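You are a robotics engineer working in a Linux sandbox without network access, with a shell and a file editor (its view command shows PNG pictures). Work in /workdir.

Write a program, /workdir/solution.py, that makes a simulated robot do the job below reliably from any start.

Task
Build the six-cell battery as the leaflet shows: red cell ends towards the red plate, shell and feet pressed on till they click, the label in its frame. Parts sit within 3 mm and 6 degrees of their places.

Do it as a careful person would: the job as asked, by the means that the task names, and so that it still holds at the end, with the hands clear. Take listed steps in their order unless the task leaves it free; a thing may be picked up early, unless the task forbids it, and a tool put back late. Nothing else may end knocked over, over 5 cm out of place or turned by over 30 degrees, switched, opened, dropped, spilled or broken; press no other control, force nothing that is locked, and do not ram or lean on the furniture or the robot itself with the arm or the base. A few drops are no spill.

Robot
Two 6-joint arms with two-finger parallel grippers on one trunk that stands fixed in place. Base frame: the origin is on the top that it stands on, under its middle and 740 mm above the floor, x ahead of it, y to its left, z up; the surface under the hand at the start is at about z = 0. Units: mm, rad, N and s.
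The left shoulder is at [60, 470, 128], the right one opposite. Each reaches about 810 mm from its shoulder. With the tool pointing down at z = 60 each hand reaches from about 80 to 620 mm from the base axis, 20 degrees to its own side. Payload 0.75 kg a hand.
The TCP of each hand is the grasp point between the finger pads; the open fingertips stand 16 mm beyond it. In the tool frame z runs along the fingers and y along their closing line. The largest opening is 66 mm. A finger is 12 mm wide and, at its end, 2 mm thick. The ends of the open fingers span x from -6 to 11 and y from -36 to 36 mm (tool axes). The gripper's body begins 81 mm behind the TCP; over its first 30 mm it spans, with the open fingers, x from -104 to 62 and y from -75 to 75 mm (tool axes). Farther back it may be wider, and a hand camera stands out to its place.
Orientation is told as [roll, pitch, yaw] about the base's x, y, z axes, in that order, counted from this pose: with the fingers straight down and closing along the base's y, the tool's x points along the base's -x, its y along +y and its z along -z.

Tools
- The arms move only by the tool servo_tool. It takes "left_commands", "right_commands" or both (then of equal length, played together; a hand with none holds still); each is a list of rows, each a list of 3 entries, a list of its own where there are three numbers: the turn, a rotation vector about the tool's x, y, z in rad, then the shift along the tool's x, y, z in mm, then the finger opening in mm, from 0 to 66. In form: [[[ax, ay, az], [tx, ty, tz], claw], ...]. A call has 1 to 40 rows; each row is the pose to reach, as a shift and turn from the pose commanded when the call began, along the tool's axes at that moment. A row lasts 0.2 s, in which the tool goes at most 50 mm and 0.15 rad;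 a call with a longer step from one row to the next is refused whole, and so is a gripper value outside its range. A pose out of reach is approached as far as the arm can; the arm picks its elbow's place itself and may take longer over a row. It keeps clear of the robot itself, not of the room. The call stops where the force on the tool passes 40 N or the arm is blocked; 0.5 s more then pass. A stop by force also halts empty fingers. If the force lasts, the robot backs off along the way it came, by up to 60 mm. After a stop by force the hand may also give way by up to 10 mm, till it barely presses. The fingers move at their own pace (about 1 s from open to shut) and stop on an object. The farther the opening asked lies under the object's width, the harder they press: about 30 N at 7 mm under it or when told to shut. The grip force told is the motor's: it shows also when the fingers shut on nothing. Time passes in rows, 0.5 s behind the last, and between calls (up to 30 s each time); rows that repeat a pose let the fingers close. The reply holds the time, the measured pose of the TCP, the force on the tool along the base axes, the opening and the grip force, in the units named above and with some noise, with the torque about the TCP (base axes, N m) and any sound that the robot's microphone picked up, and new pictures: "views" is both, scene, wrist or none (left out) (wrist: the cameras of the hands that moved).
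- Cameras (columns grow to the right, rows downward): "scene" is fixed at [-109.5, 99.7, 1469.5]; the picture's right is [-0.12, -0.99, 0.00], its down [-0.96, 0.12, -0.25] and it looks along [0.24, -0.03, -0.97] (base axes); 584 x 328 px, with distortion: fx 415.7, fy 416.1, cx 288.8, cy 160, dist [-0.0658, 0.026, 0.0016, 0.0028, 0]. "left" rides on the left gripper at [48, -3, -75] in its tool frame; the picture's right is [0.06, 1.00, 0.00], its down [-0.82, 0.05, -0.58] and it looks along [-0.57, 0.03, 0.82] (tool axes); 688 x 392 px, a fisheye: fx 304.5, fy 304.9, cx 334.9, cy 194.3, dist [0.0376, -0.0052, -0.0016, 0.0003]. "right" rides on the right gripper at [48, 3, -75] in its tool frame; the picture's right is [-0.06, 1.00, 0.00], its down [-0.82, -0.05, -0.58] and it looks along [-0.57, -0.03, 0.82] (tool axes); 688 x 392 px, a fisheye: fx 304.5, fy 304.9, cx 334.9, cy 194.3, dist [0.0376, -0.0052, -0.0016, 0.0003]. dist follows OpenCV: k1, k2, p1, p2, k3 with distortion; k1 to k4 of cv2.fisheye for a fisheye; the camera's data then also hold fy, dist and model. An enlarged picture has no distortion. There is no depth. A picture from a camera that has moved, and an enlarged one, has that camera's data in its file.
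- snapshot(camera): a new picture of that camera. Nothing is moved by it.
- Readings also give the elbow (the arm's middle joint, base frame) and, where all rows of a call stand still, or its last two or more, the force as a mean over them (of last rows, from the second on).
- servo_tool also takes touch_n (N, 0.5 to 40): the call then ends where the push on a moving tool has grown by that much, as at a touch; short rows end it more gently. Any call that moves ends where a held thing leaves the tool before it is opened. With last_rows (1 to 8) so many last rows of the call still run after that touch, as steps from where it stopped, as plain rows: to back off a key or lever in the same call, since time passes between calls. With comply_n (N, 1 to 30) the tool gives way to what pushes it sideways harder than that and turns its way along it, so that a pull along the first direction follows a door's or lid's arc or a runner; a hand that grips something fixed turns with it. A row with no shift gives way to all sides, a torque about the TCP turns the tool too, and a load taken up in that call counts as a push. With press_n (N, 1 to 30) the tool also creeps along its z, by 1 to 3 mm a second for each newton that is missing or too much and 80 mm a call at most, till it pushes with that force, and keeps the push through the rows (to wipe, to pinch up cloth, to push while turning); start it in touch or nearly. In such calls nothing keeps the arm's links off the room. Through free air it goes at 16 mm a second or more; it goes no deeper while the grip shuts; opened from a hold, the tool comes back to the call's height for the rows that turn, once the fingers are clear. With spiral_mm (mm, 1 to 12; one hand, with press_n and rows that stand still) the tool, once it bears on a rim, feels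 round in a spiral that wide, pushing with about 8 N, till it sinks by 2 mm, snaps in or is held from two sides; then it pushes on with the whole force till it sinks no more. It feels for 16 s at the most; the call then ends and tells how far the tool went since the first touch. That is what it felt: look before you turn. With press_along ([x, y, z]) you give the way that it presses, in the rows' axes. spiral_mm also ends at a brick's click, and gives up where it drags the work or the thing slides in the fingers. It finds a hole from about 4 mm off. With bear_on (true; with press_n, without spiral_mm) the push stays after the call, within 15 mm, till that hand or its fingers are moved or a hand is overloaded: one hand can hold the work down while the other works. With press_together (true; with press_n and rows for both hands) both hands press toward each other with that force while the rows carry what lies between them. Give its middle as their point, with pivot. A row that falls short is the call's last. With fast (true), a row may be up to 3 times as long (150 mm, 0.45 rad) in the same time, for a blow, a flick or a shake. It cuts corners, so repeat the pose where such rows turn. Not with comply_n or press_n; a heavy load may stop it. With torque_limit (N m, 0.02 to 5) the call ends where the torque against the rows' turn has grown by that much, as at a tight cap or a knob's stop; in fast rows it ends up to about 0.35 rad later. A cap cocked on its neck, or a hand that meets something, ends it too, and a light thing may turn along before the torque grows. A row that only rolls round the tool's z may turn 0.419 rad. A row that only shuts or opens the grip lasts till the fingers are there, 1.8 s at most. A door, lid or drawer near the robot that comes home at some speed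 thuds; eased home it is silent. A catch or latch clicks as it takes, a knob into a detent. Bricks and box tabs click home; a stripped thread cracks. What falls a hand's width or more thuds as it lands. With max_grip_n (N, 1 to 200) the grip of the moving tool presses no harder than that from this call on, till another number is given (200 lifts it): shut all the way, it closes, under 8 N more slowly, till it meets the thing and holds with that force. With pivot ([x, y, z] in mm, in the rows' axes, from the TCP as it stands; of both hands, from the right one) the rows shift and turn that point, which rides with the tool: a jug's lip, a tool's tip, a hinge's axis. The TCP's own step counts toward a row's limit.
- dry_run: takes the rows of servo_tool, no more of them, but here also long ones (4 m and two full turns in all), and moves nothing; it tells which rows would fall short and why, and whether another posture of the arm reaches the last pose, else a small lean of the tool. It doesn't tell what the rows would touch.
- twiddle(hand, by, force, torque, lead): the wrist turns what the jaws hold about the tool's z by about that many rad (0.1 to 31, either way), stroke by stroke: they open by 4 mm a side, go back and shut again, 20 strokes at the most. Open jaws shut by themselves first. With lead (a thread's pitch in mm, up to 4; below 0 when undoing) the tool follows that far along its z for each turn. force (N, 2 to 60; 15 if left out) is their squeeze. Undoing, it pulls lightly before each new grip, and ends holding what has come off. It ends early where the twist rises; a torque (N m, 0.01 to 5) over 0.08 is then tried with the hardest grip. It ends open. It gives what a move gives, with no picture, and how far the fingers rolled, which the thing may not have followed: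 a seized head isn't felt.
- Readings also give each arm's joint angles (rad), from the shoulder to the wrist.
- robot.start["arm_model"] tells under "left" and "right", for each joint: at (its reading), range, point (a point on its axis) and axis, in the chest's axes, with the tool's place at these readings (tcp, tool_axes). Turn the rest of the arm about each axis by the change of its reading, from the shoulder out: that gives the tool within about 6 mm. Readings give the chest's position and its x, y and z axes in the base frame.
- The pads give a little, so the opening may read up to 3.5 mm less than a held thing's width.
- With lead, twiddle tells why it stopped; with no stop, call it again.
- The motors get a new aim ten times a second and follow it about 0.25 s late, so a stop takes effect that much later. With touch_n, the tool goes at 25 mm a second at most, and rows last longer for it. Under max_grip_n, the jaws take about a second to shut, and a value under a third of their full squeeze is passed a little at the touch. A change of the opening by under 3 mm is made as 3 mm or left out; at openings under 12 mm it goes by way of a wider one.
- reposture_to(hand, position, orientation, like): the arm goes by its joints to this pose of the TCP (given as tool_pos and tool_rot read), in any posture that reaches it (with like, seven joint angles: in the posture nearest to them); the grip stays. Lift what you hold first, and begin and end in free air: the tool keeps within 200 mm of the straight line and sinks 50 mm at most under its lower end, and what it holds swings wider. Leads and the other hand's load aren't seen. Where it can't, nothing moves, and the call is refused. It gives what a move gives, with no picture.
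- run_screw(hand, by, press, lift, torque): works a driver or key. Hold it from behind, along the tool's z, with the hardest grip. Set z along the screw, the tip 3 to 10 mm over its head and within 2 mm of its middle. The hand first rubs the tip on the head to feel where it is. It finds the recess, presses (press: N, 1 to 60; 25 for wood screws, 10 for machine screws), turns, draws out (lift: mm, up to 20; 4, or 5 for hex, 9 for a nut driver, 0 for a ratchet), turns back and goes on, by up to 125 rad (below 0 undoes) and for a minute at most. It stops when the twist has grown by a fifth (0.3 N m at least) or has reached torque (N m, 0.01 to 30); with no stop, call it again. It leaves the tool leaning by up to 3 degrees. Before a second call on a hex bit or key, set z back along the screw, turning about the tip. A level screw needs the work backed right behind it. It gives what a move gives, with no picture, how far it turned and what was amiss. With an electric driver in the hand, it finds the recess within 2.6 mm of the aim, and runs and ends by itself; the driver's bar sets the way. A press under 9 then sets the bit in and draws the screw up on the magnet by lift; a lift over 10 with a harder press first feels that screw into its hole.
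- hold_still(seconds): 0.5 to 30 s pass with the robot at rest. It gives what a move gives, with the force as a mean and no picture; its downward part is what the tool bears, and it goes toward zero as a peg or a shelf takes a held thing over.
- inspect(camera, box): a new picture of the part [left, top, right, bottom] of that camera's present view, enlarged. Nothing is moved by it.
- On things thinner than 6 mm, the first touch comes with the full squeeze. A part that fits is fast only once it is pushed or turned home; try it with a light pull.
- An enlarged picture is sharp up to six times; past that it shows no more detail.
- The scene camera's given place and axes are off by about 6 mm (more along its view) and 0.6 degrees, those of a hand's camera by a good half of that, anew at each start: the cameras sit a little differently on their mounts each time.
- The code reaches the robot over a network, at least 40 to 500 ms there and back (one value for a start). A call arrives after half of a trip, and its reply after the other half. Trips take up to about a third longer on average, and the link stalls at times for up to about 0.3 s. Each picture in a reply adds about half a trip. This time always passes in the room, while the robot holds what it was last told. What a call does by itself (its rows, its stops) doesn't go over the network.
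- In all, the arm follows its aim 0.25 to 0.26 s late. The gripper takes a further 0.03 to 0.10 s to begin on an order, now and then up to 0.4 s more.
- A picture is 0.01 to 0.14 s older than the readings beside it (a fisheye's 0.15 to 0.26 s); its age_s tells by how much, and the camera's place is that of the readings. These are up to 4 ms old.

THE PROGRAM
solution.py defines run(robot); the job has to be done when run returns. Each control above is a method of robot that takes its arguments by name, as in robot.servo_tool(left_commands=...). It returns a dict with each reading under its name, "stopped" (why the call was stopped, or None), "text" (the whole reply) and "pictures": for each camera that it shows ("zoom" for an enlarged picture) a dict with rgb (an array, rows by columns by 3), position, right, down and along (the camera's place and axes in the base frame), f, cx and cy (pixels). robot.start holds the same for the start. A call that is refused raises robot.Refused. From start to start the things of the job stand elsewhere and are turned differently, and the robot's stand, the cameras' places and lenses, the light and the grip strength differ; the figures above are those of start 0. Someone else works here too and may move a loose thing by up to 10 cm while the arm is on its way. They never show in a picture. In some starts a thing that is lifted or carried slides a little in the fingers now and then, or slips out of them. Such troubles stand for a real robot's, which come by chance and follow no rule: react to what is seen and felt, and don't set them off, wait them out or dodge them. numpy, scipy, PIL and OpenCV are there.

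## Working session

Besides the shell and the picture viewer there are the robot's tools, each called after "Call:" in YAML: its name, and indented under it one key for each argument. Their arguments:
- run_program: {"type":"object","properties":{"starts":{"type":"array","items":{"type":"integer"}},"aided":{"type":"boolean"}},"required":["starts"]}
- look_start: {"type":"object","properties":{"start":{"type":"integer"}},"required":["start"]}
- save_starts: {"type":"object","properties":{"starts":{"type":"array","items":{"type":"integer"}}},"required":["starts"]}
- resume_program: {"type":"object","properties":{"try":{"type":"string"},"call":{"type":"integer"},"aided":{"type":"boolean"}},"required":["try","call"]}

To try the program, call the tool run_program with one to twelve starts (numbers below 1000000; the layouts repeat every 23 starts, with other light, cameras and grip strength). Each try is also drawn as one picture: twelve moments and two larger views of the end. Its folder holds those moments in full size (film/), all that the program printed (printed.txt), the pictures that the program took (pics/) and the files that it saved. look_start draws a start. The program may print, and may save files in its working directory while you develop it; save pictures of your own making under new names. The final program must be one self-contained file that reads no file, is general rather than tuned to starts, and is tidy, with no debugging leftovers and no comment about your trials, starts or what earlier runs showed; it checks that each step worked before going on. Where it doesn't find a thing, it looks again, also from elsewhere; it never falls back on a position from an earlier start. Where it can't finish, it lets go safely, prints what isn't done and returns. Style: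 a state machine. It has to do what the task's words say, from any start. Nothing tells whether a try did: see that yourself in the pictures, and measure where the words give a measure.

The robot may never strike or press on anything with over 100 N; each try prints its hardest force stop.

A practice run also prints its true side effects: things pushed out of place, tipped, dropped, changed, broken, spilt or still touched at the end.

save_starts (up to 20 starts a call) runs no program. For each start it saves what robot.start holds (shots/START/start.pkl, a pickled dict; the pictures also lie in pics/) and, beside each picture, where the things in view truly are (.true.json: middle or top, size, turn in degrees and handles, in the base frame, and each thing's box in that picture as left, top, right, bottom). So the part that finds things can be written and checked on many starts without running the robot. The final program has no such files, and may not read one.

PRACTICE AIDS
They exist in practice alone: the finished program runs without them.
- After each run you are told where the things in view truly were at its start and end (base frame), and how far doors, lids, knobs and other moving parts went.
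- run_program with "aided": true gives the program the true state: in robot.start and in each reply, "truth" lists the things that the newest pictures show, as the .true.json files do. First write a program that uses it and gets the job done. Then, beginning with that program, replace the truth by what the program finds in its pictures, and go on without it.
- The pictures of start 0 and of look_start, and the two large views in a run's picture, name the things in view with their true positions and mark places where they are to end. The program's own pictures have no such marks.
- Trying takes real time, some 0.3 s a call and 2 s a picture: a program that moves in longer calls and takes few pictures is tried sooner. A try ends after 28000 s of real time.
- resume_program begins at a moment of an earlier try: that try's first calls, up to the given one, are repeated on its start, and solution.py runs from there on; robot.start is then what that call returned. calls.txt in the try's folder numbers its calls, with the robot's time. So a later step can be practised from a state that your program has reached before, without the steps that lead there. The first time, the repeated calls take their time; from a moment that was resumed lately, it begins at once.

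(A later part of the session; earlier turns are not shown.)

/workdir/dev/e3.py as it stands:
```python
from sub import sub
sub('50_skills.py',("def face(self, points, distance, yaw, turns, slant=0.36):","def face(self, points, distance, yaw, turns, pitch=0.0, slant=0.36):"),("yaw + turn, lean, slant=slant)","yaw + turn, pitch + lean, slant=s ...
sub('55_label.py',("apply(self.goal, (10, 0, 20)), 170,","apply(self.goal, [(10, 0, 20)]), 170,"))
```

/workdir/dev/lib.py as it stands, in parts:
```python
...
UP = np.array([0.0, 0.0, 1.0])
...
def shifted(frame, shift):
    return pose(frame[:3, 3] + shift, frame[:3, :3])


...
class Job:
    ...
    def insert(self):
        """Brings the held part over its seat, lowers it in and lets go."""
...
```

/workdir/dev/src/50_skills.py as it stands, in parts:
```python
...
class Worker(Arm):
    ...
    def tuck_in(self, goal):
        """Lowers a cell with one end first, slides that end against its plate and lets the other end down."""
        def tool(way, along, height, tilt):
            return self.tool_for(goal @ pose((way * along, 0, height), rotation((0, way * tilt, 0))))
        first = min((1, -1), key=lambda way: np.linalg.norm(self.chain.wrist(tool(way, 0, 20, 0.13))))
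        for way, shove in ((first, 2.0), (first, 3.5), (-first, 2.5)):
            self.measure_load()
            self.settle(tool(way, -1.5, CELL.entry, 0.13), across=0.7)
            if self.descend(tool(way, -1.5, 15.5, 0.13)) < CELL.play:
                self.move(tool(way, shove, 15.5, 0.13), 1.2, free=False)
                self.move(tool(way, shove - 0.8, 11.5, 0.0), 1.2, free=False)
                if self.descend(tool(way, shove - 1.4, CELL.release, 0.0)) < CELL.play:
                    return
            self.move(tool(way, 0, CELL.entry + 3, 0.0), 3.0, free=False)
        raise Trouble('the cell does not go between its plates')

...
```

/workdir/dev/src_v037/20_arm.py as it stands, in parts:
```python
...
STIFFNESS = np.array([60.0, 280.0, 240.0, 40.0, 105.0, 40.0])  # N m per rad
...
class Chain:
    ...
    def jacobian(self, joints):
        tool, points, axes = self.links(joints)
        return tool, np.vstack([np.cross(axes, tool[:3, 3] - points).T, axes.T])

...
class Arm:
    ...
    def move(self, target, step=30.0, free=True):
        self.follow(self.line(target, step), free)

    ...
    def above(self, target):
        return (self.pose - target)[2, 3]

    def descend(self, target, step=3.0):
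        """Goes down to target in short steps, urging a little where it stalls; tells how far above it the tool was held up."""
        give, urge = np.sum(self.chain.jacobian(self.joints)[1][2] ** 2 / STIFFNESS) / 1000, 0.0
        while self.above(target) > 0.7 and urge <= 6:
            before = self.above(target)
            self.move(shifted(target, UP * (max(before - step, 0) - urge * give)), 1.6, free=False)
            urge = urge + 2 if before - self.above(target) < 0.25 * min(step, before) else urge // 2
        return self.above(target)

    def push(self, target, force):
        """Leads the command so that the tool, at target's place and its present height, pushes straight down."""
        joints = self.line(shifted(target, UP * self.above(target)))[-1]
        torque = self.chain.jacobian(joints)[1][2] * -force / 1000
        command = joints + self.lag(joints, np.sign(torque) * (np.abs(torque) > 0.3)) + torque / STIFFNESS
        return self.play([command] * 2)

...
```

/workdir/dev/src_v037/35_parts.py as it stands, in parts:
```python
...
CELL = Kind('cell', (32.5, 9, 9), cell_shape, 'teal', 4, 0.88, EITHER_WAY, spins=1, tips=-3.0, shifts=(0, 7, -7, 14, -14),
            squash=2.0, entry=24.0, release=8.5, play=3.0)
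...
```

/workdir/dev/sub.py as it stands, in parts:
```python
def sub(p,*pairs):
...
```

```bash
cd /workdir; cat dev/src/60_job.py
```

```text
# --------------------------------------------------------------------------- the job

# Views of the jig, for the right arm: distance, yaw, pitch, roll, and how far towards the arm's own side.
HIGH_VIEWS = ((260, 0, 0.3, -0.2, 40), (200, 0, 0, 0.1, 0), (190, 0.9, 0.2, 0, 30), (250, 1.57, -0.1, 0, 30),
              (200, 1.57, 0.3, 0, 30), (300, 0.6, 0, 0.3, 0), (190, -0.7, 0.1, 0.3, 30), (240, -1.2, 0.35, 0, 60))
LOW_VIEWS = ((140, -1.57, 0, 0, 0), (140, -1.57, 0, 0, 60), (135, 0, 0, 0, 30), (140, 1.57, 0, 0, -30),
             (140, 1.57, 0, 0, 40), (135, 2.9, 0, 0, 30))
# Places of the left hand, and its pitch, from which it sees its half of the bench.
SURVEY = (((330, 470, 270), 0.3), ((410, 380, 290), -0.05), ((380, 150, 270), -0.1), ((260, 170, 260), 0.3),
          ((160, 190, 270), 0.45))
KINDS = (BLACK_PLATE, RED_PLATE, BOARD, CONNECTOR, CELL, SHELL, FOOT)
PATIENCE = 60  # states without a part fitted, after which the job is given up


class Job:
    """The state machine. Each state is a method that returns the next state; one that goes wrong is followed by recover."""

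    def __init__(self, robot):
        self.robot, self.bench = robot, Bench()
        self.arms = [Worker(robot, side, self.bench) for side in ('left', 'right')]
        self.arms[0].fellow, self.arms[1].fellow = self.arms[::-1]
        self.calibration = Calibration(self.arms)
        self.seat, self.part, self.arm, self.grasp, self.goal, self.laying = None, None, None, None, None, None
        self.doubted, self.missing, self.dropped, self.failed, self.effort = [], None, False, None, 0

    def run(self, state):
        while state != self.finish and self.effort < PATIENCE:
            self.effort += 1
            following = self.attempt(state)
            if following is None and state != self.recover:
                self.failed, self.effort = state.__name__, self.effort + 1
            state = following or self.recover
        self.finish()

    def attempt(self, step):
        """The result of a step, or None if it went wrong."""
        try:
            return step()
        except (Trouble, self.robot.Refused, np.linalg.LinAlgError) as trouble:
            print('Trouble:', trouble)

    def use(self, arm):
        arm.fellow.park()
        self.arm = arm
        return arm

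    def use_nearest(self):
        return self.use(min(self.arms, key=lambda arm: np.linalg.norm(arm.chain.shoulder - self.goal[:3, 3])))

    def use_to_press(self, spot, yaws=ACROSS + ALONG):
        return self.use(self.arm if self.arm.pressing(spot, yaws)[0] < np.inf else self.arm.fellow)

    # ---- getting to know the place

    def view_jig(self, arm, views, lowest):
        for distance, yaw, pitch, roll, aside in views:
            for extra in (0, 30, 60, 90):
                point = self.calibration.jig[:3, 3] + (0, arm.sign * (aside + extra), FLOOR)
                tool = sighting(point, distance, -arm.sign * yaw, pitch, -arm.sign * roll)
                if tool[2, 3] > lowest and arm.can_go(tool):
                    arm.travel(tool)
                    self.calibration.add(arm.look())
                    break

    def find_jig(self):
        """Each arm finds the jig's marks, views them from all round, and then looks at its own fingers."""
        for arm in self.arms[::-1]:
            self.use(arm)
            for x, y in ((280, 120), (280, 20), (280, 220), (360, 100), (220, 100)):
                arm.travel(tool_pose((x, arm.sign * y, 190), 0, 0.2))
                if self.calibration.add(arm.look()):
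                    break
            else:
                raise Trouble('the jig is not found')
            self.view_jig(arm, HIGH_VIEWS, 100)
            arm.travel(tool_pose((250, arm.sign * 280, 150), 0, 0.3))
            for opening in (22, 66):
                arm.grip(opening)
                self.robot.hold_still(seconds=0.5)
                self.calibration.add_fingers(arm.zoom((215, 75, 455, 235)))
        self.calibration.solve()
        self.bench.jig = self.calibration.jig
        return self.survey

    def survey(self):
        """Looks over the whole bench, and notes the leaflet, the dispenser and the parts."""
        views = []
        for arm in self.arms:
            self.use(arm)
            for (x, y, z), pitch in SURVEY[::-1]:
                arm.travel(tool_pose((x, arm.sign * y, z), 0, pitch))
                views.append(arm.look())
                self.bench.note_bare(views[-1])
        self.bench.find_edges()
        self.bench.find_leaflet(views)
        self.note_label(views)
        for kind in KINDS:
            for view in views:
                self.note_all(view, kind)
        return self.refine

    def note_label(self, views):
        """Notes the label, and the dispenser under it."""
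        fits = [fit for view in views for fit in find(view, LABEL, lambda place: self.bench.top.clearance(place) < 0, DISPENSER_TOP)]
        best = max(fits, key=lambda fit: fit.score, default=None)
        if best is not None and best.score > LABEL.sure:
            self.bench.note(LABEL, best)
            self.bench.note_dispenser(best.pose)

    def doubts(self, kind, place):
        """How often a part of that kind was sought there in vain."""
        return sum(other is kind and np.linalg.norm(where - place) < 15 for other, where in self.doubted)

    def note_all(self, view, kind, in_jig=False):
        """Notes the loose parts of a kind that a picture shows on the bench, or else on the jig and in its open seats."""
        def wanted(place):
            return self.bench.may_lie(place) and self.bench.in_jig(place) == in_jig and not self.bench.is_fitted(kind, place)
        fits = find(view, kind, wanted, 22.0 if in_jig else 3.0)
        if in_jig:
            fits += [Fit(kind.shape, [view], self.bench.goal(seat), spread_of(kind, 2.0)).run() for seat in self.bench.open_seats(kind)]
        for fit in fits:
            place = fit.pose[:3, 3]
            if wanted(place) and fit.score > kind.sure + (0.1 * self.doubts(kind, place) or (0.0 if in_jig else -0.15)):
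                self.bench.note(kind, fit)

    def refine(self):
        """Views the marks from the height at which the hands will work."""
        for arm in self.arms[::-1]:
            self.view_jig(self.use(arm), LOW_VIEWS, 50)
        self.calibration.solve()
        self.bench.jig = self.calibration.jig
        return self.choose

    # ---- what to do next

    def choose(self):
        """The next seat of the leaflet, and for it a part that lies on the jig, else the one farthest to the same side."""
        self.seat = next((seat for seat in self.bench.seats if seat.part is None), None)
        if self.seat is None:
            return self.finish
        seats = self.bench.open_seats(self.seat.kind)
        parts = sorted(self.bench.loose(self.seat.kind), key=lambda part: -part.score)[:len(seats)]
        if not parts or self.missing is not None:
            return self.search
        parts = [part for part in parts if part.score > part.kind.sure] or parts[:1]
        parts = [part for part in parts if self.bench.in_jig(part.place)] or parts
        side = np.sign(self.seat.pose[0, 3] - np.mean([seat.pose[0, 3] for seat in seats]))
        if self.part not in parts:
            self.part = max(parts, key=lambda part: -side * part.place[1])
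        return self.take_label if self.part.kind is LABEL else self.fetch

    def look_over(self, place, kind):
        arm, spot = self.use(self.arms[int(place[1] < 0)]), place[None] * (1, 1, 0)
        for turns in ((0, 0.5, -0.5, 1.0, -1.0), (1.3, -1.3, 2.0, -2.0)):
            if arm.face(spot, 300, 0, turns, slant=0.15):
                view = arm.zoom_on(spot, 125)
                if kind is LABEL:
                    self.note_label([view])
                else:
                    self.note_all(view, kind)
                if kind is not LABEL and self.dropped:
                    self.note_all(view, kind, in_jig=True)

    def search(self):
        """Looks for a missing part: where it was last, beside its fellows, and then all over the bench."""
        kind = self.seat.kind
        places = [] if self.missing is None else [self.missing]
        places += [part.place for part in self.bench.parts if kind in PLATES and part.kind in PLATES and part.seat is None]
        places += [np.array([x, y, 0.0]) for y in (300, 500, 100, -100, -300, -500) for x in (390, 170)]
        self.missing = None
        for place in places:
            self.look_over(place, kind)
            if any(part.score > kind.sure for part in self.bench.loose(kind)):
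                return self.choose
        if self.bench.loose(kind):
            return self.choose
        self.doubted = []
        raise Trouble('no %s is found' % kind.name)

    # ---- moving one part

    def plan(self, planner, arms):
        plan = planner.best(self.part.pose, arms)
        if plan is NO_PLAN:
            self.doubt()
            raise Trouble('the %s is out of reach' % self.part.kind.name)
        self.grasp = self.part.pose @ plan.turn @ plan.hold
        return plan

    def doubt(self):
        self.bench.forget([self.part])
        self.doubted.append((self.part.kind, self.part.place))
        self.dropped |= self.bench.in_jig(self.part.place)
        if self.part.score > self.part.kind.sure:
            self.missing = self.part.place

    def fetch(self):
        """Measures the part from two sides, takes it and lifts it."""
        part, kind = self.part, self.part.kind
        plan = self.plan(Planner(self.bench, self.arms, part, self.seat), self.arms)
        arm = self.use(plan.arm)
        views = [arm.side_view(kind, part.pose, self.grasp, self.doubts(kind, part.place) + len(part.failures))]
        fit = locate(views[0], kind, part.pose)
        if fit.score < kind.sure or self.bench.is_fitted(kind, fit.pose[:3, 3]):
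            self.doubt()
            return self.choose
        part.pose, part.score = fit.pose, fit.score
        self.bench.forget([other for other in self.bench.overlapping(kind, part.pose) if other is not part])
        plan = self.plan(Planner(self.bench, self.arms, part, self.seat), [arm])
        hover = shifted(self.grasp, UP * HOVER)
        arm.open_for(hover)
        arm.travel(hover)
        views.append(arm.picture_of(kind, part.pose))
        fit = Fit(kind.shape, views, part.pose, spread_of(kind, 1.5)).run()
        if min(rating(kind.shape, view, fit.pose) for view in views) < kind.sure - 0.22:
            raise Trouble('the %s is not where it was' % kind.name)
        part.pose, self.goal = fit.pose, self.bench.seated(self.seat, fit.pose)
        if self.goal is not None and kind not in (SHELL, FOOT):
            return self.accept if self.seat.pressed else self.press if kind is CELL else self.feel
        self.goal = plan.goal
        arm.take(part, part.pose @ plan.turn, plan.hold)
        arm.rise(HOVER + 6)
        return self.hand_over if part.toppled else self.relay if plan.goal is None else self.insert

    def relay(self):
        """Stands the part on a bare spot from where it can be taken to its seat."""
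        frame = Planner(self.bench, self.arms, self.part, self.seat).resting_place(self.arm, inverse(self.arm.in_hand))
        if frame is None:
            raise Trouble('there is no room to put the %s down' % self.part.kind.name)
        self.arm.set_down(frame)
        return self.choose

    def hand_over(self):
        """Passes a toppled part to the other hand, which takes it by its faces."""
        giver, taker, part, kind = self.arm, self.arm.fellow, self.part, self.part.kind
        giver.travel(giver.tool_for(self.goal))
        giver.measure_load()
        frame = giver.pose @ giver.in_hand
        along = -np.sign(inverse(giver.in_hand)[0, 3]) * handing_place(kind)
        hold = min((holding(along, kind.tips, yaw) for yaw in (0, np.pi)), key=lambda hold: taker.cost(frame @ hold, 20, []))
        taker.grip(40)
        taker.move(frame @ hold @ pose((0, 0, -90)))
        taker.move(frame @ hold @ pose((0, 0, -HOVER)), 12.0)
        views = [taker.picture_of(kind, frame), giver.picture_of(kind, frame)]
        part.pose = Fit(kind.shape, views, frame, spread_of(kind, 1.5)).run().pose
        taker.take(part, part.pose, hold)
        giver.let_go(14.0)
        giver.back_off(70)
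        self.use(taker)
        planner = Planner(self.bench, self.arms, part, self.seat)
        cost, self.goal = planner.putting(taker, hold)
        return self.insert if cost < planner.least + RELAY else self.relay

    def insert(self):
        """Brings the held part over its seat, lowers it in and lets go."""
        arm, kind = self.arm, self.part.kind
        arm.sounds, arm.fellow.sounds, self.seat.pressed = '', '', False
        arm.travel(shifted(arm.tool_for(self.goal), UP * (kind.entry + 8)))
        (arm.tuck_in if kind is CELL else arm.slot_in)(self.goal)
        arm.let_go(4.0 if kind is CELL else 6.0)
        arm.rise(HOVER)
        return self.check

    def check(self):
        """Looks from two sides whether the part lies in its seat; if it lies askew, it is taken anew."""
        arm, part, kind = self.arm, self.part, self.part.kind
        arm.open_for(arm.pose)
        views = [arm.picture_of(kind, self.goal), arm.side_view(kind, self.goal, arm.pose)]
        fit = Fit(kind.shape, views, self.goal, spread_of(kind, 2.0)).run()
        part.pose, error = fit.pose, inverse(self.goal) @ fit.pose
        if fit.score < kind.sure - 0.15 or (kind is CELL and fit.colours < 0.7):
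            if kind in PLATES + (BOARD, CONNECTOR):
                return self.feel
            self.doubt()
            raise Trouble('the %s is not seen in its seat' % kind.name)
        tilt = abs(error[2, 0]) * kind.half[0]
        if np.abs(error[:2, 3]).max() > 2.6 or error[2, 3] + tilt > kind.release + kind.play + 3:
            raise Trouble('the %s lies askew' % kind.name)
        return self.click if kind in (SHELL, FOOT) else self.press

    def feel(self):
        """Feels for the top of a part that is hard to see in its seat."""
        kind = self.part.kind
        spot = self.goal @ pose(UP * (kind.half[2] - 4.5))
        self.use_to_press(spot).grip(0)
        if self.arm.press(spot, 0) < 2:
            self.doubt()
            raise Trouble('the %s is not in its seat' % kind.name)
        return self.press

    def press(self):
        """Presses the part down: a cell with a finger on either side of its crest, the tight connector also on its ends."""
        kind = self.part.kind
        opening, lower, yaws = (12, 2.0, ALONG) if kind is CELL else (0, 0.0, ACROSS + ALONG)
        top = self.goal @ pose(UP * (kind.half[2] - lower))
        self.use_to_press(top, yaws).grip(opening)
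        heights = [self.arm.press(top, kind.force, lambda height: height < 0.7, yaws)]
        if kind is CONNECTOR:
            heights = [self.arm.press(top @ pose((along, 0, -1)), 20.0) - 1 for along in (-12, 12)]
        self.seat.pressed = True
        if max(heights) > 2.0:
            raise Trouble('the %s does not go home' % kind.name)
        return self.accept

    def click(self):
        """Presses the shell or a foot on until it is heard to click."""
        kind = self.part.kind
        for along in (0, -65, 65) if kind is SHELL else (0, 0):
            if not self.has_clicked():
                self.use_nearest().grip(0)
                self.arm.press(self.goal @ pose((along, 0, kind.half[2] - 1)), kind.force, lambda height: self.has_clicked())
        if not self.has_clicked():
            raise Trouble('the %s does not click' % kind.name)
        return self.accept

    def has_clicked(self):
        return any('snap' in arm.sounds for arm in self.arms)

    def accept(self):
        self.part.seat, self.seat.part, self.part.pose = self.seat, self.part, self.goal
        self.dropped, self.effort = False, 0
        return self.choose

    # ---- the label

    def take_label(self):
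        """Pinches the label's overhanging end and peels the label off the dispenser."""
        part = self.part
        plan = label_plan(self.bench, self.arms, part, self.seat)
        if plan is NO_PLAN:
            raise Trouble('the label is out of reach')
        arm, self.grasp, self.goal = self.use(plan.arm), part.pose @ bent(TAKING) @ plan.hold, plan.goal
        if not arm.face(part.place[None], 170, 0, (0, 0.5, -0.5, 1.0, -1.0)):
            raise Trouble('the dispenser is out of sight')
        fit = locate(arm.picture_of(LABEL, part.pose, 25.0), LABEL, part.pose)
        if fit.score < LABEL.sure:
            self.doubt()
            return self.choose
        self.bench.note_dispenser(fit.pose)
        arm.grip(32)
        arm.travel(fit.pose @ bent(TAKING) @ plan.hold @ pose((0, 0, -35)))
        fit = Fit(LABEL.shape, [arm.picture_of(LABEL, fit.pose)], fit.pose, (2, 2, 2, 0.01, 0.01, 0.02)).run()
        if fit.score < LABEL.sure:
            raise Trouble('the label is not where it was')
        part.pose, tool = fit.pose, fit.pose @ bent(TAKING) @ plan.hold
        arm.settle(tool @ pose((0, 0, -20)), across=1.0, height=1.0, turn=0.02)
        arm.move(tool, 4.0)
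        arm.settle(tool, across=0.8, height=0.8, turn=0.015, tries=4)
        arm.grip(0)
        for shift in PEEL:
            arm.move(shifted(tool, part.pose[:3, :3] @ shift), 4.0, free=False)
        if rating(LABEL.shape, arm.picture_of(LABEL, part.pose), part.pose) > LABEL.sure:
            raise Trouble('the label has stayed on the dispenser')
        arm.held, arm.in_hand = part, inverse(plan.hold)
        del self.bench.fixtures['overhang']
        return self.bring_label

    def bring_label(self):
        """Hangs the label over its frame, and checks how it is held."""
        self.laying = Laying(self.arm, self.goal)
        self.laying.approach()
        for height in (15, 8):
            self.arm.move(self.laying.tool(0, UP * height), 8.0)
            if not self.laying.measure_hold():
                self.arm.held = None
                self.doubt()
                raise Trouble('the label is not in the hand')
        return self.lay_label

    def lay_label(self):
        """Lays the label from its free end on; if it lies off its place, it is peeled up and laid again."""
        for allowed in (1.3, 1.5, 1.8, 2.1, 2.4):
            self.laying.line_up()
            if self.laying.roll_down() < allowed:
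                self.laying.release()
                return self.smooth_label
            self.laying.go_through((0.9, 0.6, 0.3, 0))
        raise Trouble('the label does not lie in its frame')

    def smooth_label(self):
        """Checks that the label lies in its frame, and presses it on from end to end."""
        self.laying.watch()
        views = [self.laying.framed_picture()]
        fit = Fit(flap_shape(2), views, self.laying.goal @ FREE_END, (2.5, 2.5, 0.3, 0.003, 0.003, 0.04)).run()
        error = inverse(self.laying.goal) @ fit.pose @ inverse(FREE_END)
        if fit.score < LABEL.sure - 0.1:
            self.laying.arm.held = self.part
            self.laying.arm.grip(0)
            raise Trouble('the label has not stayed on the shell')
        if np.linalg.norm(error[:2, 3]) > 3 or abs(yaw_of(error)) > 0.1:
            print('The label sticks beside its place')
            return self.finish
        arm = self.use_nearest()
        arm.grip(0)
        for along in (34, 11, -11, -34):
            arm.press(self.goal @ pose((along, 0, -1)), 8.0)
        return self.accept

    # ---- mishaps, and the end

    def recover(self):
        """Gets the hands clear after a mishap and decides how to go on."""
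        for arm in self.arms:
            if arm.held is not None and arm.held.kind is not LABEL and not arm.grips(arm.held.kind, inverse(arm.in_hand)):
                self.bench.forget([arm.held])
                arm.held, self.missing, self.dropped = None, arm.pose[:3, 3], True
        for arm in sorted(self.arms, key=lambda arm: arm.held is not None):
            self.attempt(arm.get_clear)
        if self.seat is None:
            return getattr(self, self.failed)
        if self.failed in ('fetch', 'take_label') and self.grasp is not None:
            self.part.failures.append((self.arm, self.grasp))
        if self.failed == 'insert' and self.missing is None:
            self.missing, self.dropped = self.goal[:3, 3], True
        self.arm = next((arm for arm in self.arms if arm.held is not None), self.arm)
        if self.arm.held is None:
            return self.smooth_label if self.failed in ('lay_label', 'smooth_label') else self.choose
        if self.part.kind is LABEL:
            return self.bring_label
        return self.hand_over if abs(self.arm.in_hand[2, 2]) < 0.5 else self.relay

    def finish(self):
        """Puts down what is still held, takes the hands clear and tells what is left undone."""
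        for arm in self.arms:
            if arm.held is not None and arm.held.kind is not LABEL:
                self.arm = arm
                self.attempt(self.relay)
            if arm.held is not None:
                self.attempt(arm.unload)
        for arm in self.arms:
            self.attempt(arm.get_clear)
            self.attempt(arm.park)
        undone = [seat for seat in self.bench.seats if seat.part is None]
        for seat in undone:
            print('Not done: the %s of step %d' % (seat.kind.name, seat.step))
        if not undone:
            print('The battery is built')


def run(robot):
    job = Job(robot)
    job.run(job.find_jig)
```

```bash
cd /workdir; cat dev/src/35_parts.py; cat dev/t84.py; cat dev/t85.py
```

```text
# --------------------------------------------------------------------------- the parts
# Each part's frame lies in its middle, with x along it and z up as it sits in the battery.

def block_shape(half, details):
    """A box; details(y) gives the edges and spots of the face at y, and details(None) those of the top."""
    half = np.array(half, float)
    faces = {key: details(key) for key in (half[1], -half[1], None)}

    def shape(eye):
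        sight = unit(eye * (0, 1, 1) + 1e-6)
        shown = [faces[np.sign(eye[1]) * half[1]]] if abs(sight[1]) > 0.2 else []
        shown += [faces[None]] if sight[2] > 0.2 or not shown else []
        spots = [(name, points, weight / len(shown)) for _, marks in shown for name, points, weight in marks]
        aside = np.array([0, sight[2], -sight[1]]) * (np.abs(sight[:0:-1]) @ half[1:] + 3)
        beside = [way * aside + (share * half[0], 0, 0) for way in (1, -1) for share in (-0.9, 0, 0.9)]
        spots.append((spots[0][0], np.vstack([grid((-half[0] - 6, half[0] + 6), (0,), (0,)), beside]), -0.7))
        return np.vstack([box_edges(eye, half)] + [edges for edges, _ in shown]), spots
    return shape


def plate_shape(colour):
    along = (-18, -14, -10, -6, 6, 10, 14, 18)

    def details(y):
        if y is None:
            return np.vstack([segment((x, -2, 9), (x, 2, 9)) for x in (-3, 3)]), [(colour, grid(along, (0,), (9,)), 1.0)]
        edges = [panel(-16.3, 16.3, y, -5, 5)] + [segment((x, y, 5), (x, y, 9)) for x in (-3, 3)]
        return np.vstack(edges), [(colour, np.vstack([grid(along, (y,), (7,)), grid((-18.4, 18.4), (y,), (-4, 2))]), 1.0)]
    return block_shape((20.5, 2, 9), details)


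def connector_details(y):
    bounds, between = grid((-13.5, 0, 13.5), (-0.6, 0.6), (0,)).sum(1), (-17, -11.2, -6.7, -2.2, 2.2, 6.7, 11.2, 17)
    if y is None:
        return np.vstack([segment((x, -3, 9), (x, 3, 9)) for x in bounds]), [('yellow', grid(between, (0,), (9,)), 1.0)]
    return np.vstack([segment((x, y, -1), (x, y, 9)) for x in bounds]), [('yellow', grid(between, (y,), (-5, 5)), 1.0)]


def board_details(y):
    chips = [(-7, 7, -5.5, 3.5)] + [(way * left, way * right, low, high) for way in (1, -1) for left, right, low, high in
                                    ((47, 57, -7, 7), (34, 40, 2, 8), (17, 27, -6.5, 0.5))]
    if y is None:
        edges = [segment((x, side * 0.8, high), (x, side * 2.9, high)) for side in (1, -1) for *ends, _, high in chips for x in ends]
        return np.vstack(edges), [('green', grid(np.linspace(-58, 58, 12), (0,), (9,)), 1.0)]
    edges = [panel(left, right, np.sign(y) * 2.9, low, high) for left, right, low, high in chips]
    bare = np.vstack([grid((-31, -23, -12, 0, 12, 23, 31), (y,), (7.5,)), grid((-44, -31, -12, 12, 31, 44), (y,), (0,))])
    return np.vstack(edges), [('green', bare, 1.0)]


def cell_shape(eye):
    edges = [flanks(eye, -31, 26, 9), ring(eye, 25, 9), ring(eye, -32.3, 8.8, -1), ring(eye, 32, 8.8, 1)]
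    sight = unit(eye * (0, 1, 1) + 1e-6)
    aside = np.cross((1, 0, 0), sight)

    def band(xs, across):
        return np.array([(x, 0, 0) + a * aside + np.sqrt(max(81 - a * a, 0)) * sight for x in xs for a in across])
    outside = np.vstack([band((-24, -8, 8), (-13, 13)), [(-42, 0, 0)]])
    return np.vstack(edges), [('teal', band(np.linspace(-28, 20, 7), (-6.5, 0, 6.5)), 0.6),
                              ('red', band((28.5,), (-5, 0, 5)), 0.4), ('teal', outside, -0.5)]


def foot_shape(eye):
    swap = [2, 0, 1]
    back = [1, 2, 0, 4, 5, 3]
    rings = [ring(eye[swap], *circle) for circle in ((4, 6.8, 1), (2.7, 8, 1), (-4, 8, -1))]
    edges = np.vstack(rings + [flanks(eye[swap], -4, 2.7, 8)])[:, back]
    sight = unit(eye)
    aside = unit(np.cross(sight, (0.1, 0.2, 1)))
    circle = np.array([np.cos(a) * aside + np.sin(a) * np.cross(sight, aside) for a in np.arange(10) * np.pi / 5])
    return edges, [('dark', np.vstack([3.5 * circle, 6 * aside, -6 * aside]), 1.0), ('darker', 13 * circle, -1.0)]


def frame_shape(eye):
    """The label's frame on the upper shell."""
    return np.vstack([rectangle(48.2, 21.1, 0), rectangle(49.35, 22.25, 0)]), [('paler', rectangle(48.8, 21.7, 0)[:, :3], 1.0)]


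def shell_shape(eye):
    lines = frame_shape(eye)[0] + (0, 0, 7.5, 0, 0, 0)
    inside = grid(np.linspace(-105, 105, 9), (-25.5, -10, 10, 25.5), (7.5,))
    outside = np.vstack([grid(np.linspace(-100, 100, 6), (-42, 42), (0,)), grid((-125, 125), (-15, 15), (0,))])
    return np.vstack([box_edges(eye, (111.9, 28.9, 7.4)), lines]), [('grey', inside, 1.0), ('grey', outside, -0.4)]


def label_shape(eye):
    margin = np.vstack([grid((-42, 42), (-14, 0, 14), (0,)), grid(np.linspace(-30, 30, 5), (-17,), (0,))])
    dispenser = np.vstack([grid((0, 20, 40), (-45, -27, 27, 45), (0,)), grid((55, 75), (-30, 0, 30), (0,))])
    return rectangle(45, 19, 0), [('white', margin, 1.0), ('white', dispenser, -0.7), ('blue', dispenser, -0.7)]


def leaflet_shape(eye):
    return polygon(apply(LEAFLET_SHEET, [(0, -210, -148), (0, 210, -148), (0, 210, 148), (0, -210, 148)])), []


UPRIGHT = ((0, 0, 0),)
EITHER_WAY = UPRIGHT + ((0, 0, 2),)
UP_OR_FLAT = UPRIGHT + ((1, 0, 0), (-1, 0, 0))
LEAFLET_SHEET = pose(axes=rotation((0, 0.46, 0))) @ pose((0, 0, 148))


class Kind:
    """A sort of part."""

    def __init__(self, name, half, shape, colour, gaps, sure, rests=UP_OR_FLAT, spins=2, tips=2.5, shifts=(0, 8, -8),
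                 squeeze=FULL_SQUEEZE, squash=2.5, entry=14.0, release=1.5, play=2.0, force=24.0):
        self.name, self.half, self.shape = name, np.array(half, float), shape
        self.colour, self.gaps = colour, gaps  # the colour that gives it away, and the width of gaps in that colour
        self.sure = sure  # the least score of a close picture that does show it
        self.rests = [rotation(np.pi / 2 * np.array(rest)) for rest in rests]  # the ways it may lie
        self.spins = [flat_pose(0, 0, 0, 2 * np.pi * k / spins) for k in range(spins)]  # turns that leave it the same
        self.tips, self.shifts = tips, shifts  # the fingertips take it at this height, at one of these places along it
        self.squeeze, self.squash = squeeze, squash  # held properly, with that force, it reads at most this much thinner than it is
        self.entry, self.release = entry, release  # it is lined up, and let go, this far over its seat
        self.play = play  # held up by less than this, it has entered its seat
        self.force = force  # the most that it is pressed with

    def height(self, axes):
        """How high its middle is when it lies like that on the bench."""
        return self.half[2] if self is CELL else np.abs(axes[2]) @ self.half

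    def corners(self, frame):
        return apply(frame, grid((-1, 1), (-1, 1), (-1, 1)) * self.half)


BLACK_PLATE = Kind('black plate', (20.5, 2, 9), plate_shape('dark'), 'dark', 11, 0.8)
WHITE_PLATE = Kind('white plate', (20.5, 2, 9), plate_shape('cream'), 'cream', 12, 0.7)
RED_PLATE = Kind('red plate', (20.5, 2, 9), plate_shape('red'), 'red', 12, 0.8)
BOARD = Kind('board', (60, 3, 9), block_shape((60, 0.8, 9), board_details), 'green', 15, 0.65,
             shifts=(0, 14, -14, 25, -25), squash=5.0)
CONNECTOR = Kind('connector', (20, 3, 9), block_shape((20, 3, 9), connector_details), 'yellow', 4, 0.8, play=5.0, force=32.0)
CELL = Kind('cell', (32.5, 9, 9), cell_shape, 'teal', 4, 0.88, EITHER_WAY, spins=1, tips=-3.0, shifts=(0, 7, -7, 14, -14),
            squash=2.0, entry=24.0, release=8.5, play=3.0)
SHELL = Kind('upper shell', (112, 29, 7.5), shell_shape, 'grey', 1, 0.8, UPRIGHT, tips=0.5, shifts=(0, 12, -12, 26, -26, 40, -40),
             squash=4.0, entry=15.0, release=1.0, play=4.0, force=36.0)
FOOT = Kind('foot', (8, 8, 4), foot_shape, 'dark', 4, 0.95, UPRIGHT, spins=12, tips=-2.0, shifts=(0,),
            squeeze=12.0, squash=5.5, entry=7.5, release=0.0, play=3.5, force=36.0)
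LABEL = Kind('label', (45, 19, 0.1), label_shape, 'white', 1, 0.8, EITHER_WAY)
PLATES = (BLACK_PLATE, WHITE_PLATE, RED_PLATE)


def patches(view, kind, height):
    """Poses on a level plane where patches of a kind's colour suggest it; a patch that is too short may be either end."""
    mask = (view.colour(kind.colour) > 0.45).astype(np.uint8)
    scale = view.focal[0] / (view.height + 30 - height)
    if kind in (SHELL, LABEL):
        mask = cv2.morphologyEx(mask, cv2.MORPH_CLOSE, disc(5 * scale))
        mask = cv2.morphologyEx(mask, cv2.MORPH_OPEN, disc(kind.half[1] * scale))
    count, labels = cv2.connectedComponents(cv2.dilate(mask, disc(kind.gaps * scale)))
    stride = 1 + len(rows) // 40000
    rows, columns = rows[::stride], columns[::stride]
    points = view.on_plane(np.c_[columns, rows], height)
    shown = view.sees(points) & (np.abs(points[:, :2] - (300, 0)) < (420, 760)).all(1)
    points, numbers = points[shown, :2].astype(np.float32), labels[rows, columns][shown]
    for number in np.flatnonzero(np.bincount(numbers, minlength=count) >= 8):
        middle, sides, angle = cv2.minAreaRect(points[numbers == number])
        lacking = 2 * kind.half[0] - max(sides)
        if -32 < lacking < kind.half[0] and min(sides) < 2 * kind.half[1:].max() + 32:
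            patch = flat_pose(*middle, height, np.radians(angle) + (sides[1] > sides[0]) * np.pi / 2)
            for shift in (lacking / 2, -lacking / 2) if abs(lacking) > 22 else (0,):
                yield patch @ pose((shift, 0, 0))


def disc(size):
    size = 2 * int(size / 2) + 1
    return cv2.getStructuringElement(cv2.MORPH_ELLIPSE, (size, size))


def spread_of(kind, shift):
    """How far a part's pose may be from a guess that is good to about that shift."""
    turn = shift / max(kind.half[0], 15)
    return shift, shift, shift, 0.003 if kind is CELL else min(0.02 * shift, shift / kind.half[1]), turn, turn


def locate(view, kind, guess):
    """The best fit for a part that should be near a guess."""
    support = guess[2, 3] - kind.height(guess[:3, :3])
    fits = find(view, kind, lambda place: np.linalg.norm((place - guess[:3, 3])[:2]) < 25 + kind.half[0] / 2,
                support if support > 10 else 3.0)
    return max(fits + [Fit(kind.shape, [view], guess, spread_of(kind, 3.0)).run()], key=lambda fit: fit.score)


def find(view, kind, wanted=lambda place: True, support=3.0):
    """Fits for the things of that kind which one picture shows."""
    found = []
    for patch in patches(view, kind, support + kind.half[2]):
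        if wanted(patch[:3, 3]):
            size = max(kind.half[0], 15)
            spread = (3.5, 2.5 + size / 50, 2.5, 0.03, 2.5 / size, 3.5 / size)
            guesses = [pose((*patch[:2, 3], support + kind.height(rest)), patch[:3, :3] @ rest) for rest in kind.rests]
            found.append(max((Fit(kind.shape, [view], guess, spread, patch[:3, :3]).run(480, 2) for guess in guesses),
                             key=lambda fit: fit.score))
    return found
import re,glob,collections,numpy as np
R=collections.defaultdict(list)
for f in sorted(glob.glob('/workdir/runs/03[3-9]*/log.txt')+glob.glob('/workdir/runs/04*/log.txt')):
    L=open(f).read().split('\n'); st=''; last=None
    for l in L:
        if l.startswith('#'): st=l.split(' ',3)[3]; last=None
        m=re.match(r'\s+descend \[(\S+) (\S+) (\S+) ?\]',l)
        if m: last=float(m[3])
        m=re.match(r'\s+grip (.) (\S+) -> (\S+)',l)
        if m and st.startswith('insert cell') and last is not None:
            R[m[1],'far' if '7.]' in st else 'near'].append((last,f.split('/')[3],st[12:],float(m[2])-float(m[3]))); last=None
for k,v in sorted(R.items()):
    z=np.array([a[0] for a in v]); print(k,len(v),np.percentile(z,[0,5,25,50,75,100]).round(1)); print('   ',[a for a in sorted(v)[:6]])
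import re,glob,collections,sys
C=collections.defaultdict(list); T=collections.Counter()
for f in sorted(sum((glob.glob('/workdir/runs/%s*/log.txt'%p) for p in sys.argv[1:]),[])):
    st=''; n=0
    for l in open(f):
        if l.startswith('#'):
            if st.startswith('insert'): C[st[7:].split(' [')[0]].append((n,f.split('/')[3]))
            st=l.split(' ',3)[3]; n=0
        if l.strip().startswith('fit measure_load'): n+=.5
        if l.startswith('  !!'): T[l[13:].split(' <-')[0][:60]+' <'+l.split('<- ')[1].split()[0]]+=1
for k,v in C.items(): print(k,sorted(collections.Counter(int(a) for a,_ in v).items()),[r[:3]+r[9:] for a,r in v if a>1][:10])
for k,v in T.most_common(): print(v,k)
```

```bash
cd /workdir; python dev/t84.py; grep -n "^#" runs/038_start70/log.txt | sed -n 1,60p | cut -c1-100 | grep -n -i "insert cell" ; cat dev/sub.py; cat dev/build.sh
```

```text
('l', 'far') 49 [-3.8 -3.1 -1.6 -0.8 -0.2  1.5]
    [(-3.8, '034_start34', '[0. 7.]', 0.09999999999999787), (-3.5, '038_start70', '[0. 7.]', -0.3000000000000007), (-3.1, '038_start67', '[-70. 7.]', 0.1999999999999993), (-3.0, '034_start35', '[-70. 7.]', 0.10000000000000142), (-2.9, '037_start50', '[-70. 7.]', 0.20000000000000284), (-2.8, '036_start43', '[70. 7.]', -0.09999999999999787)]
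('l', 'near') 51 [-3.9 -2.6 -1.2 -0.6 -0.   0.7]
    [(-3.9, '038_start68', '[0. -15.]', 0.0), (-3.0, '038_start47', '[70. -15.]', 0.1999999999999993), (-2.8, '037_start44', '[70. -15.]', 0.0), (-2.5, '034_start35', '[0. -15.]', 1.6000000000000014), (-2.5, '038_start40', '[-70. -15.]', -0.1999999999999993), (-2.4, '036_start38', '[-70. -15.]', 0.0)]
('r', 'far') 20 [-2.7 -1.8 -1.5 -0.8  0.1  0.6]
    [(-2.7, '036_start37', '[0. 7.]', 0.09999999999999787), (-1.7, '034_start49', '[70. 7.]', 0.10000000000000142), (-1.6, '038_start44', '[70. 7.]', 0.0), (-1.5, '034_start36', '[70. 7.]', -0.1999999999999993), (-1.5, '036_start37', '[70. 7.]', 0.09999999999999787), (-1.5, '038_start67', '[70. 7.]', 0.1999999999999993)]
('r', 'near') 16 [-1.7 -1.6 -1.1 -1.  -0.3  0.7]
    [(-1.7, '036_start41', '[70. -15.]', -0.10000000000000142), (-1.6, '034_start30', '[70. -15.]', 0.1999999999999993), (-1.2, '036_start42', '[70. -15.]', -0.09999999999999787), (-1.2, '038_start45', '[70. -15.]', 0.0), (-1.1, '036_start37', '[70. -15.]', 0.09999999999999787), (-1.1, '038_start67', '[-70. -15.]', -0.10000000000000142)]
35:191:#514 t1004 cpu66 insert cell [70. 7.]
39:213:#558 t1093 cpu71 insert cell [70. -15.]
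43:235:#602 t1190 cpu77 insert cell [0. 7.]
def sub(p,*pairs):
    p='/workdir/dev/src/'+p; s=open(p).read()
    for a,b in pairs:
        if isinstance(a,tuple):
            assert s.count(a[0])==1,(p,a[0]); i=s.index(a[0]); j=s.index(a[1],i) if a[1] else len(s); s=s[:i]+b+s[j:]
        else:
            assert s.count(a)==1,(p,a,s.count(a)); s=s.replace(a,b)
    open(p,'w').write(s)
#!/bin/bash
# build.sh            -> final program
# build.sh d [files] [RUNDIR:CALL[:state]] [-e 'python']  -> with debug harness
cd /workdir
python3 - "$@" <<'PY'
import sys,glob,pickle,base64
parts=[open(f).read().strip('\n') for f in sorted(glob.glob('dev/src/*.py'))]
lib='\n\n\n'.join(parts)+'\n'
open('dev/lib.py','w').write(lib)
args=sys.argv[1:]
if args:
    lib+='\n\n'+open('dev/exp/debug.py').read()
    args=args[1:]
    while args:
        f=args.pop(0)
        if f=='-e': lib+='\n'+args.pop(0)+'\n'
        elif ':' in f:
            run,call,*name=f.split(':'); g=open(glob.glob(f'runs/{run}*/ckpt.pkl')[0],'rb'); C=[]
            while True:
                try: C.append(pickle.load(g))
                except EOFError: break
            c=[c for c in C if c[0]==int(call) and (not name or c[1]==name[0])][0]; print('resume at',c[:3])
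            lib+='\nRESUME = %r\n'%base64.b64encode(pickle.dumps(c)).decode()
        else: lib+='\n\n'+open(f).read()
open('solution.py','w').write(lib)
PY
python3 -m py_compile solution.py && wc -l solution.py
```

```bash
cd /workdir; sed -n 235,275p runs/038_start70/log.txt | cut -c1-190
```

```text
#602 t1190 cpu77 insert cell [0. 7.]
    fit measure_load v[116] 1.15 (0.67 0.97) moved [0.1 0. 0. -0. 1. 0.2]
    fit measure_load v[116] 1.15 (0.67 0.97) moved [0.1 0. 0.1 -0. 1. 0.3]
    settle l [-0.7 -0.6 0.2 -0. 0.1 -0.2] #606
    descend [-0.9 1.4 -1.5] F [-2.8 6.1 -2.1] #610
    descend [0.5 -0.2 -3.5] F [1.5 -4.7 1.1] #615
    grip l 20.8 -> 21.1
#617 t1221 cpu79 check cell [0. 7.]
    fit check v[117, 118] 0.21 (0.15 0.16) moved [-1. 4.1 0.7 -0. -1. 2.3] each ['0.25', '0.22'] vs truth [7.8 10.7 -16.3] tilt 18
  !! Trouble('the cell is not seen in its seat') <- check
#622 t1227 cpu80 recover cell [0. 7.]
#622 t1227 cpu80 search cell [0. 7.]
      #623 servo_tool: heard: thud
    fit note_all v[119] -0.00 (-0.00 0.00) moved [0. -0.1 -0. 0. 0. -0.1] vs truth [5.7 -72.3 -6. ] tilt 11
    fit note_all v[119] 0.01 (0.01 0.00) moved [0.1 0. 0. 0. 0. -0. ] vs truth [-16.2 -72.3 -6. ] tilt 11
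    fit note_all v[119] 0.17 (0.12 0.18) moved [-1.5 1.5 -0.1 -0. -5.4 6.7] vs truth [7.5 -0.8 -6.1] tilt 11
    fit note_all v[119] 0.11 (0.06 0.16) moved [-1.5 3.3 0.6 0. -0.7 3.7] vs truth [-12.7 -0.7 -5.4] tilt 11
    fit note_all v[120] 0.01 (0.01 0.00) moved [-0. -0.1 -0. 0. 0. -0. ] vs truth [5.7 -72.2 -6. ] tilt 11
    fit note_all v[120] 0.00 (0.00 0.00) moved [0.9 0. -0. -0. 0.3 0.2] vs truth [-16.2 -73.1 -6. ] tilt 11
    fit note_all v[120] 0.16 (0.09 0.16) moved [-1.1 -0.4 -0.1 -0. -3.4 3.1] vs truth [5.6 -1.2 -6.1] tilt 11
    fit note_all v[120] 0.12 (0.07 0.10) moved [1. 0.6 -0.6 0. -0.8 0.8] vs truth [-15.4 -3.2 -6.6] tilt 11
    parts label 1.10 (359 -38), cell 1.05 (175 233), cell 1.06 (245 370), cell 1.01 (377 395), upper shell 1.18 (549 -292), foot 1.20 (207 -102), foot 1.19 (449 -149), cell 0.88 (282 -26), c
#629 t1245 cpu82 fetch cell [0. 7.]
    plan right 0.3 at [240.7 52.1 7.3] hold [0. 0. -3.] lean 0.00 roll 0.00 
    fit locate v[121] 0.98 (0.58 0.96) moved [7.2 2.5 7.5 0. 0.6 -0.7] vs truth [1.6 -0.3 -5.5] tilt 11
    plan right 1.2 at [240.6 37.7 19.5] hold [-7. 0. -3.] lean 0.00 roll 0.00 
    fit fetch v[121, 122] 0.98 (0.52 0.98) moved [1.6 0.9 2.3 0. 0.6 -0.1] each ['1.16', '0.85'] vs truth [3.4 -0.6 -3.2] tilt 11
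    grip r 27.0 -> 26.9
    settle r [0.9 0.1 1.9 0.2 0. -0.2] #637
    settle r [0.4 -0.2 -0.5 -0. -0.1 0.2] #640
    grip r 0 -> 23.3
    grip r 27.0 -> 27.1
    settle r [0.3 -0.6 0.6 -0. 0. 0.1] #644
    grip r 0 -> 23.3
    grip r 27.0 -> 27.4
  !! Trouble('the fingers missed the cell') <- fetch take
#646 t1276 cpu84 recover cell [0. 7.]
    grip r 35.4 -> 35.3
#648 t1281 cpu84 fetch cell [0. 7.]
    plan right 4.8 at [242.4 37.4 21.8] hold [0. 0. -3.] lean 0.00 roll 0.00 
    fit locate v[123] 1.22 (0.73 1.00) moved [0.2 2.9 1.6 0. -1.8 -1.1] vs truth [4.5 -0.7 -1.6] tilt 11
```

```bash
cd /workdir; cp -r dev/src dev/src_v038; cat > /tmp/e1.py <<'EOF'
import sys; sys.path.insert(0,'/workdir/dev')
from sub import sub
sub('20_arm.py',(("        give, urge = np.sum(","    def push("),
'''        give = np.sum(self.chain.jacobian(self.joints)[1][2] ** 2 / STIFFNESS) / 1000
        urges, level = give * np.array([0, 0.6, 1.8, 3.6, 6]), 0
        while self.above(target) > 0.7 and level < len(urges):
            before = self.above(target)
            self.move(shifted(target, UP * (max(before - step, 0) - urges[level])), 1.6, free=False)
            level = level + 1 if before - self.above(target) < 0.25 * min(step, before) else level // 2
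        return self.above(target)

'''))
sub('35_parts.py',("entry=24.0, release=8.5, play=3.0","entry=24.0, release=9.3, play=2.5"))
sub('50_skills.py',('''                if self.descend(tool(way, shove - 1.4, CELL.release, 0.0)) < CELL.play:
                    return
''','''                last = tool(way, shove - 1.4, CELL.release, 0.0)
                if self.descend(last) < CELL.play:
                    if self.above(last) < -1.5:  # any deeper, a finger may wedge between the cell and the board
                        self.move(last, 1.6, free=False)
                    return
'''))
EOF
python /tmp/e1.py; grep -n "CELL.play\|kind.play\|\.release" dev/src/*.py; grep -h "descend" runs/038_start4[045]/log.txt | head -60 | cut -c1-70
```

```text
dev/src/35_parts.py:113:        self.entry, self.release = entry, release  # it is lined up, and let go, this far over its seat
dev/src/40_bench.py:101:            if np.abs(miss[:, :2]).max() < 2.8 and miss[:, 2].max() < 2.8 + (0 if seat.pressed else kind.release + kind.play):
dev/src/45_plans.py:82:        return cheapest((arm.cost(goal @ pose(kind.release * UP) @ hold, thickness(kind, hold) + 5, self.round_seat), goal)
dev/src/50_skills.py:216:            if self.descend(shifted(tool, UP * kind.release)) < kind.play:
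dev/src/50_skills.py:229:            if self.descend(tool(way, -1.5, 15.5, 0.13)) < CELL.play:
dev/src/50_skills.py:232:                last = tool(way, shove - 1.4, CELL.release, 0.0)
dev/src/50_skills.py:233:                if self.descend(last) < CELL.play:
dev/src/60_job.py:277:        if np.abs(error[:2, 3]).max() > 2.6 or error[2, 3] + tilt > kind.release + kind.play + 3:
dev/src/60_job.py:375:                self.laying.release()
    descend [0.4 0.3 -0.6] F [-1.4 2.8 -0.6] #125
    descend [0.7 0.5 0.4] F [0.3 0.4 -1.4] #138
    descend [0.6 -0. -1.3] F [2.5 -4.5 0.8] #171
    descend [0.4 -0.1 -1.5] F [0.1 -0.6 1.2] #185
    descend [0.5 0.6 -0.8] F [-1.8 4.6 -0.8] #215
    descend [0.7 -1.5 -1.6] F [3.1 -7.2 7.1] #230
    descend [-0.3 1.6 0.4] F [-0.8 1.3 -0.8] #253
    descend [0.8 0.2 -2.2] F [0.2 2. 2.4] #287
    descend [0.6 0.1 -0.8] F [1.9 2.4 5.2] #302
    descend [-0.9 -0.2 -2. ] F [-2.3 -2.7 -2.8] #330
    descend [-0.8 -0. -0.8] F [0.7 1.4 0.3] #343
    descend [0.3 0.6 0.4] F [0.6 0.3 9.9] #375
    descend [0.4 1. 4.1] F [-5.4 -8.5 10.9] #401
    descend [0.1 -1.3 2.1] F [-7.3 -12.2 11. ] #420
    descend [0.5 1.2 0.9] F [-2.1 -2. 12.7] #434
    descend [1.1 3. 0.3] F [-0.1 0.5 8.1] #451
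    descend [-0.8 -0. 0.5] F [1.3 1.6 0. ] #500
    descend [-0.4 -0.7 0.4] F [-0.5 -2.3 -0.5] #504
    descend [-0.1 0.3 0. ] F [0.8 0.8 0.5] #521
    descend [0.4 1.1 -1. ] F [2. -3.5 1.4] #544
    descend [-0.3 0.1 -1.3] F [-0.8 3.2 -1.3] #547
    descend [-0.3 0.1 0.4] F [1.9 -3.4 0.3] #562
    descend [-1.6 1.2 -2.9] F [-2.2 3.1 -1.1] #587
    descend [-0.2 0.5 0.1] F [1.4 -3.5 -0.6] #591
    descend [-0.1 -0.1 -0.7] F [3. -4.1 1.7] #609
    descend [0.4 -1.1 -2.8] F [1.9 -4.1 -0.3] #630
    descend [-1.2 1. -0.1] F [-0.5 2.9 -1.6] #632
    descend [-0.4 -0.4 -0.1] F [-1.2 2.8 -0.6] #645
    descend [-1.3 -1.4 -0.8] F [2.4 -3. -0.1] #668
    descend [-0.1 -0.1 -1.8] F [0.9 0. 0. ] #672
    descend [0.2 -0.3 -0. ] F [2.6 -2.7 0.9] #687
    descend [-1. 0.9 -2.1] F [0.5 -0.4 -0.4] #709
    descend [0.4 0.1 -2.5] F [1.4 -2.9 0.2] #714
    descend [-0.2 -0.1 -1.1] F [0.3 -0.5 -0.1] #727
    descend [-0.9 -0. 0.2] F [1.6 3.9 0.3] #754
    descend [0.2 1.8 1.6] F [1.6 3.4 13.3] #771
    descend [0.5 0.8 0. ] F [-1.8 -6.6 0.4] #796
    descend [0.1 0.3 1.9] F [-1.2 -5.4 14.5] #828
    descend [0.7 -1.2 2.2] F [-0.5 0.3 11.3] #893
    descend [0.5 2.3 0.8] F [3.3 3.1 9.8] #912
    descend [0.3 2.3 1. ] F [-1.6 -4. 9.4] #923
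    descend [-0. 1. 1.2] F [-1.4 -4.7 9.2] #933
    descend [0.2 1.3 1.3] F [-2.8 -6.4 10.7] #944
    descend [-0.1 -2.1 8.5] F [-0.9 0.1 10.5] #120
    descend [-1.1 -1.3 4.6] F [-0.9 0.6 12.9] #134
    descend [0.1 -1.1 5.8] F [-4.6 7.3 9. ] #147
    descend [-1.1 -0. 5.3] F [-3.3 7.2 7.9] #161
    descend [0.5 -0.6 5.7] F [-0.1 2.2 14.1] #173
    descend [-0.1 -0.5 4.6] F [-1. 0.5 13.9] #186
    descend [1.5 -2.1 1.4] F [-0.1 1. 11.6] #200
    descend [1.4 0. -1.3] F [3.1 6.6 0.3] #234
    descend [-0.2 -0. 0.1] F [0.1 1.7 0.4] #247
    descend [-0.6 -0.6 -2.7] F [1.7 -7.4 -0.2] #277
    descend [0.5 0.2 0.4] F [1.3 -4.1 -1. ] #290
    descend [0.6 1.1 -0. ] F [-0.6 2.7 -0.6] #312
    descend [0.5 0.6 -0.8] F [-0.7 -0.3 0.5] #338
    descend [0.2 0.1 -0.1] F [1.9 1.2 1.5] #351
    descend [0.7 0.3 -1.1] F [-1.1 5.4 -0.9] #375
    descend [-0.5 -0.1 0.6] F [-1.2 1.3 0.9] #400
    descend [-0.6 -0.7 -1.5] F [1.2 1.4 2.1] #414
```

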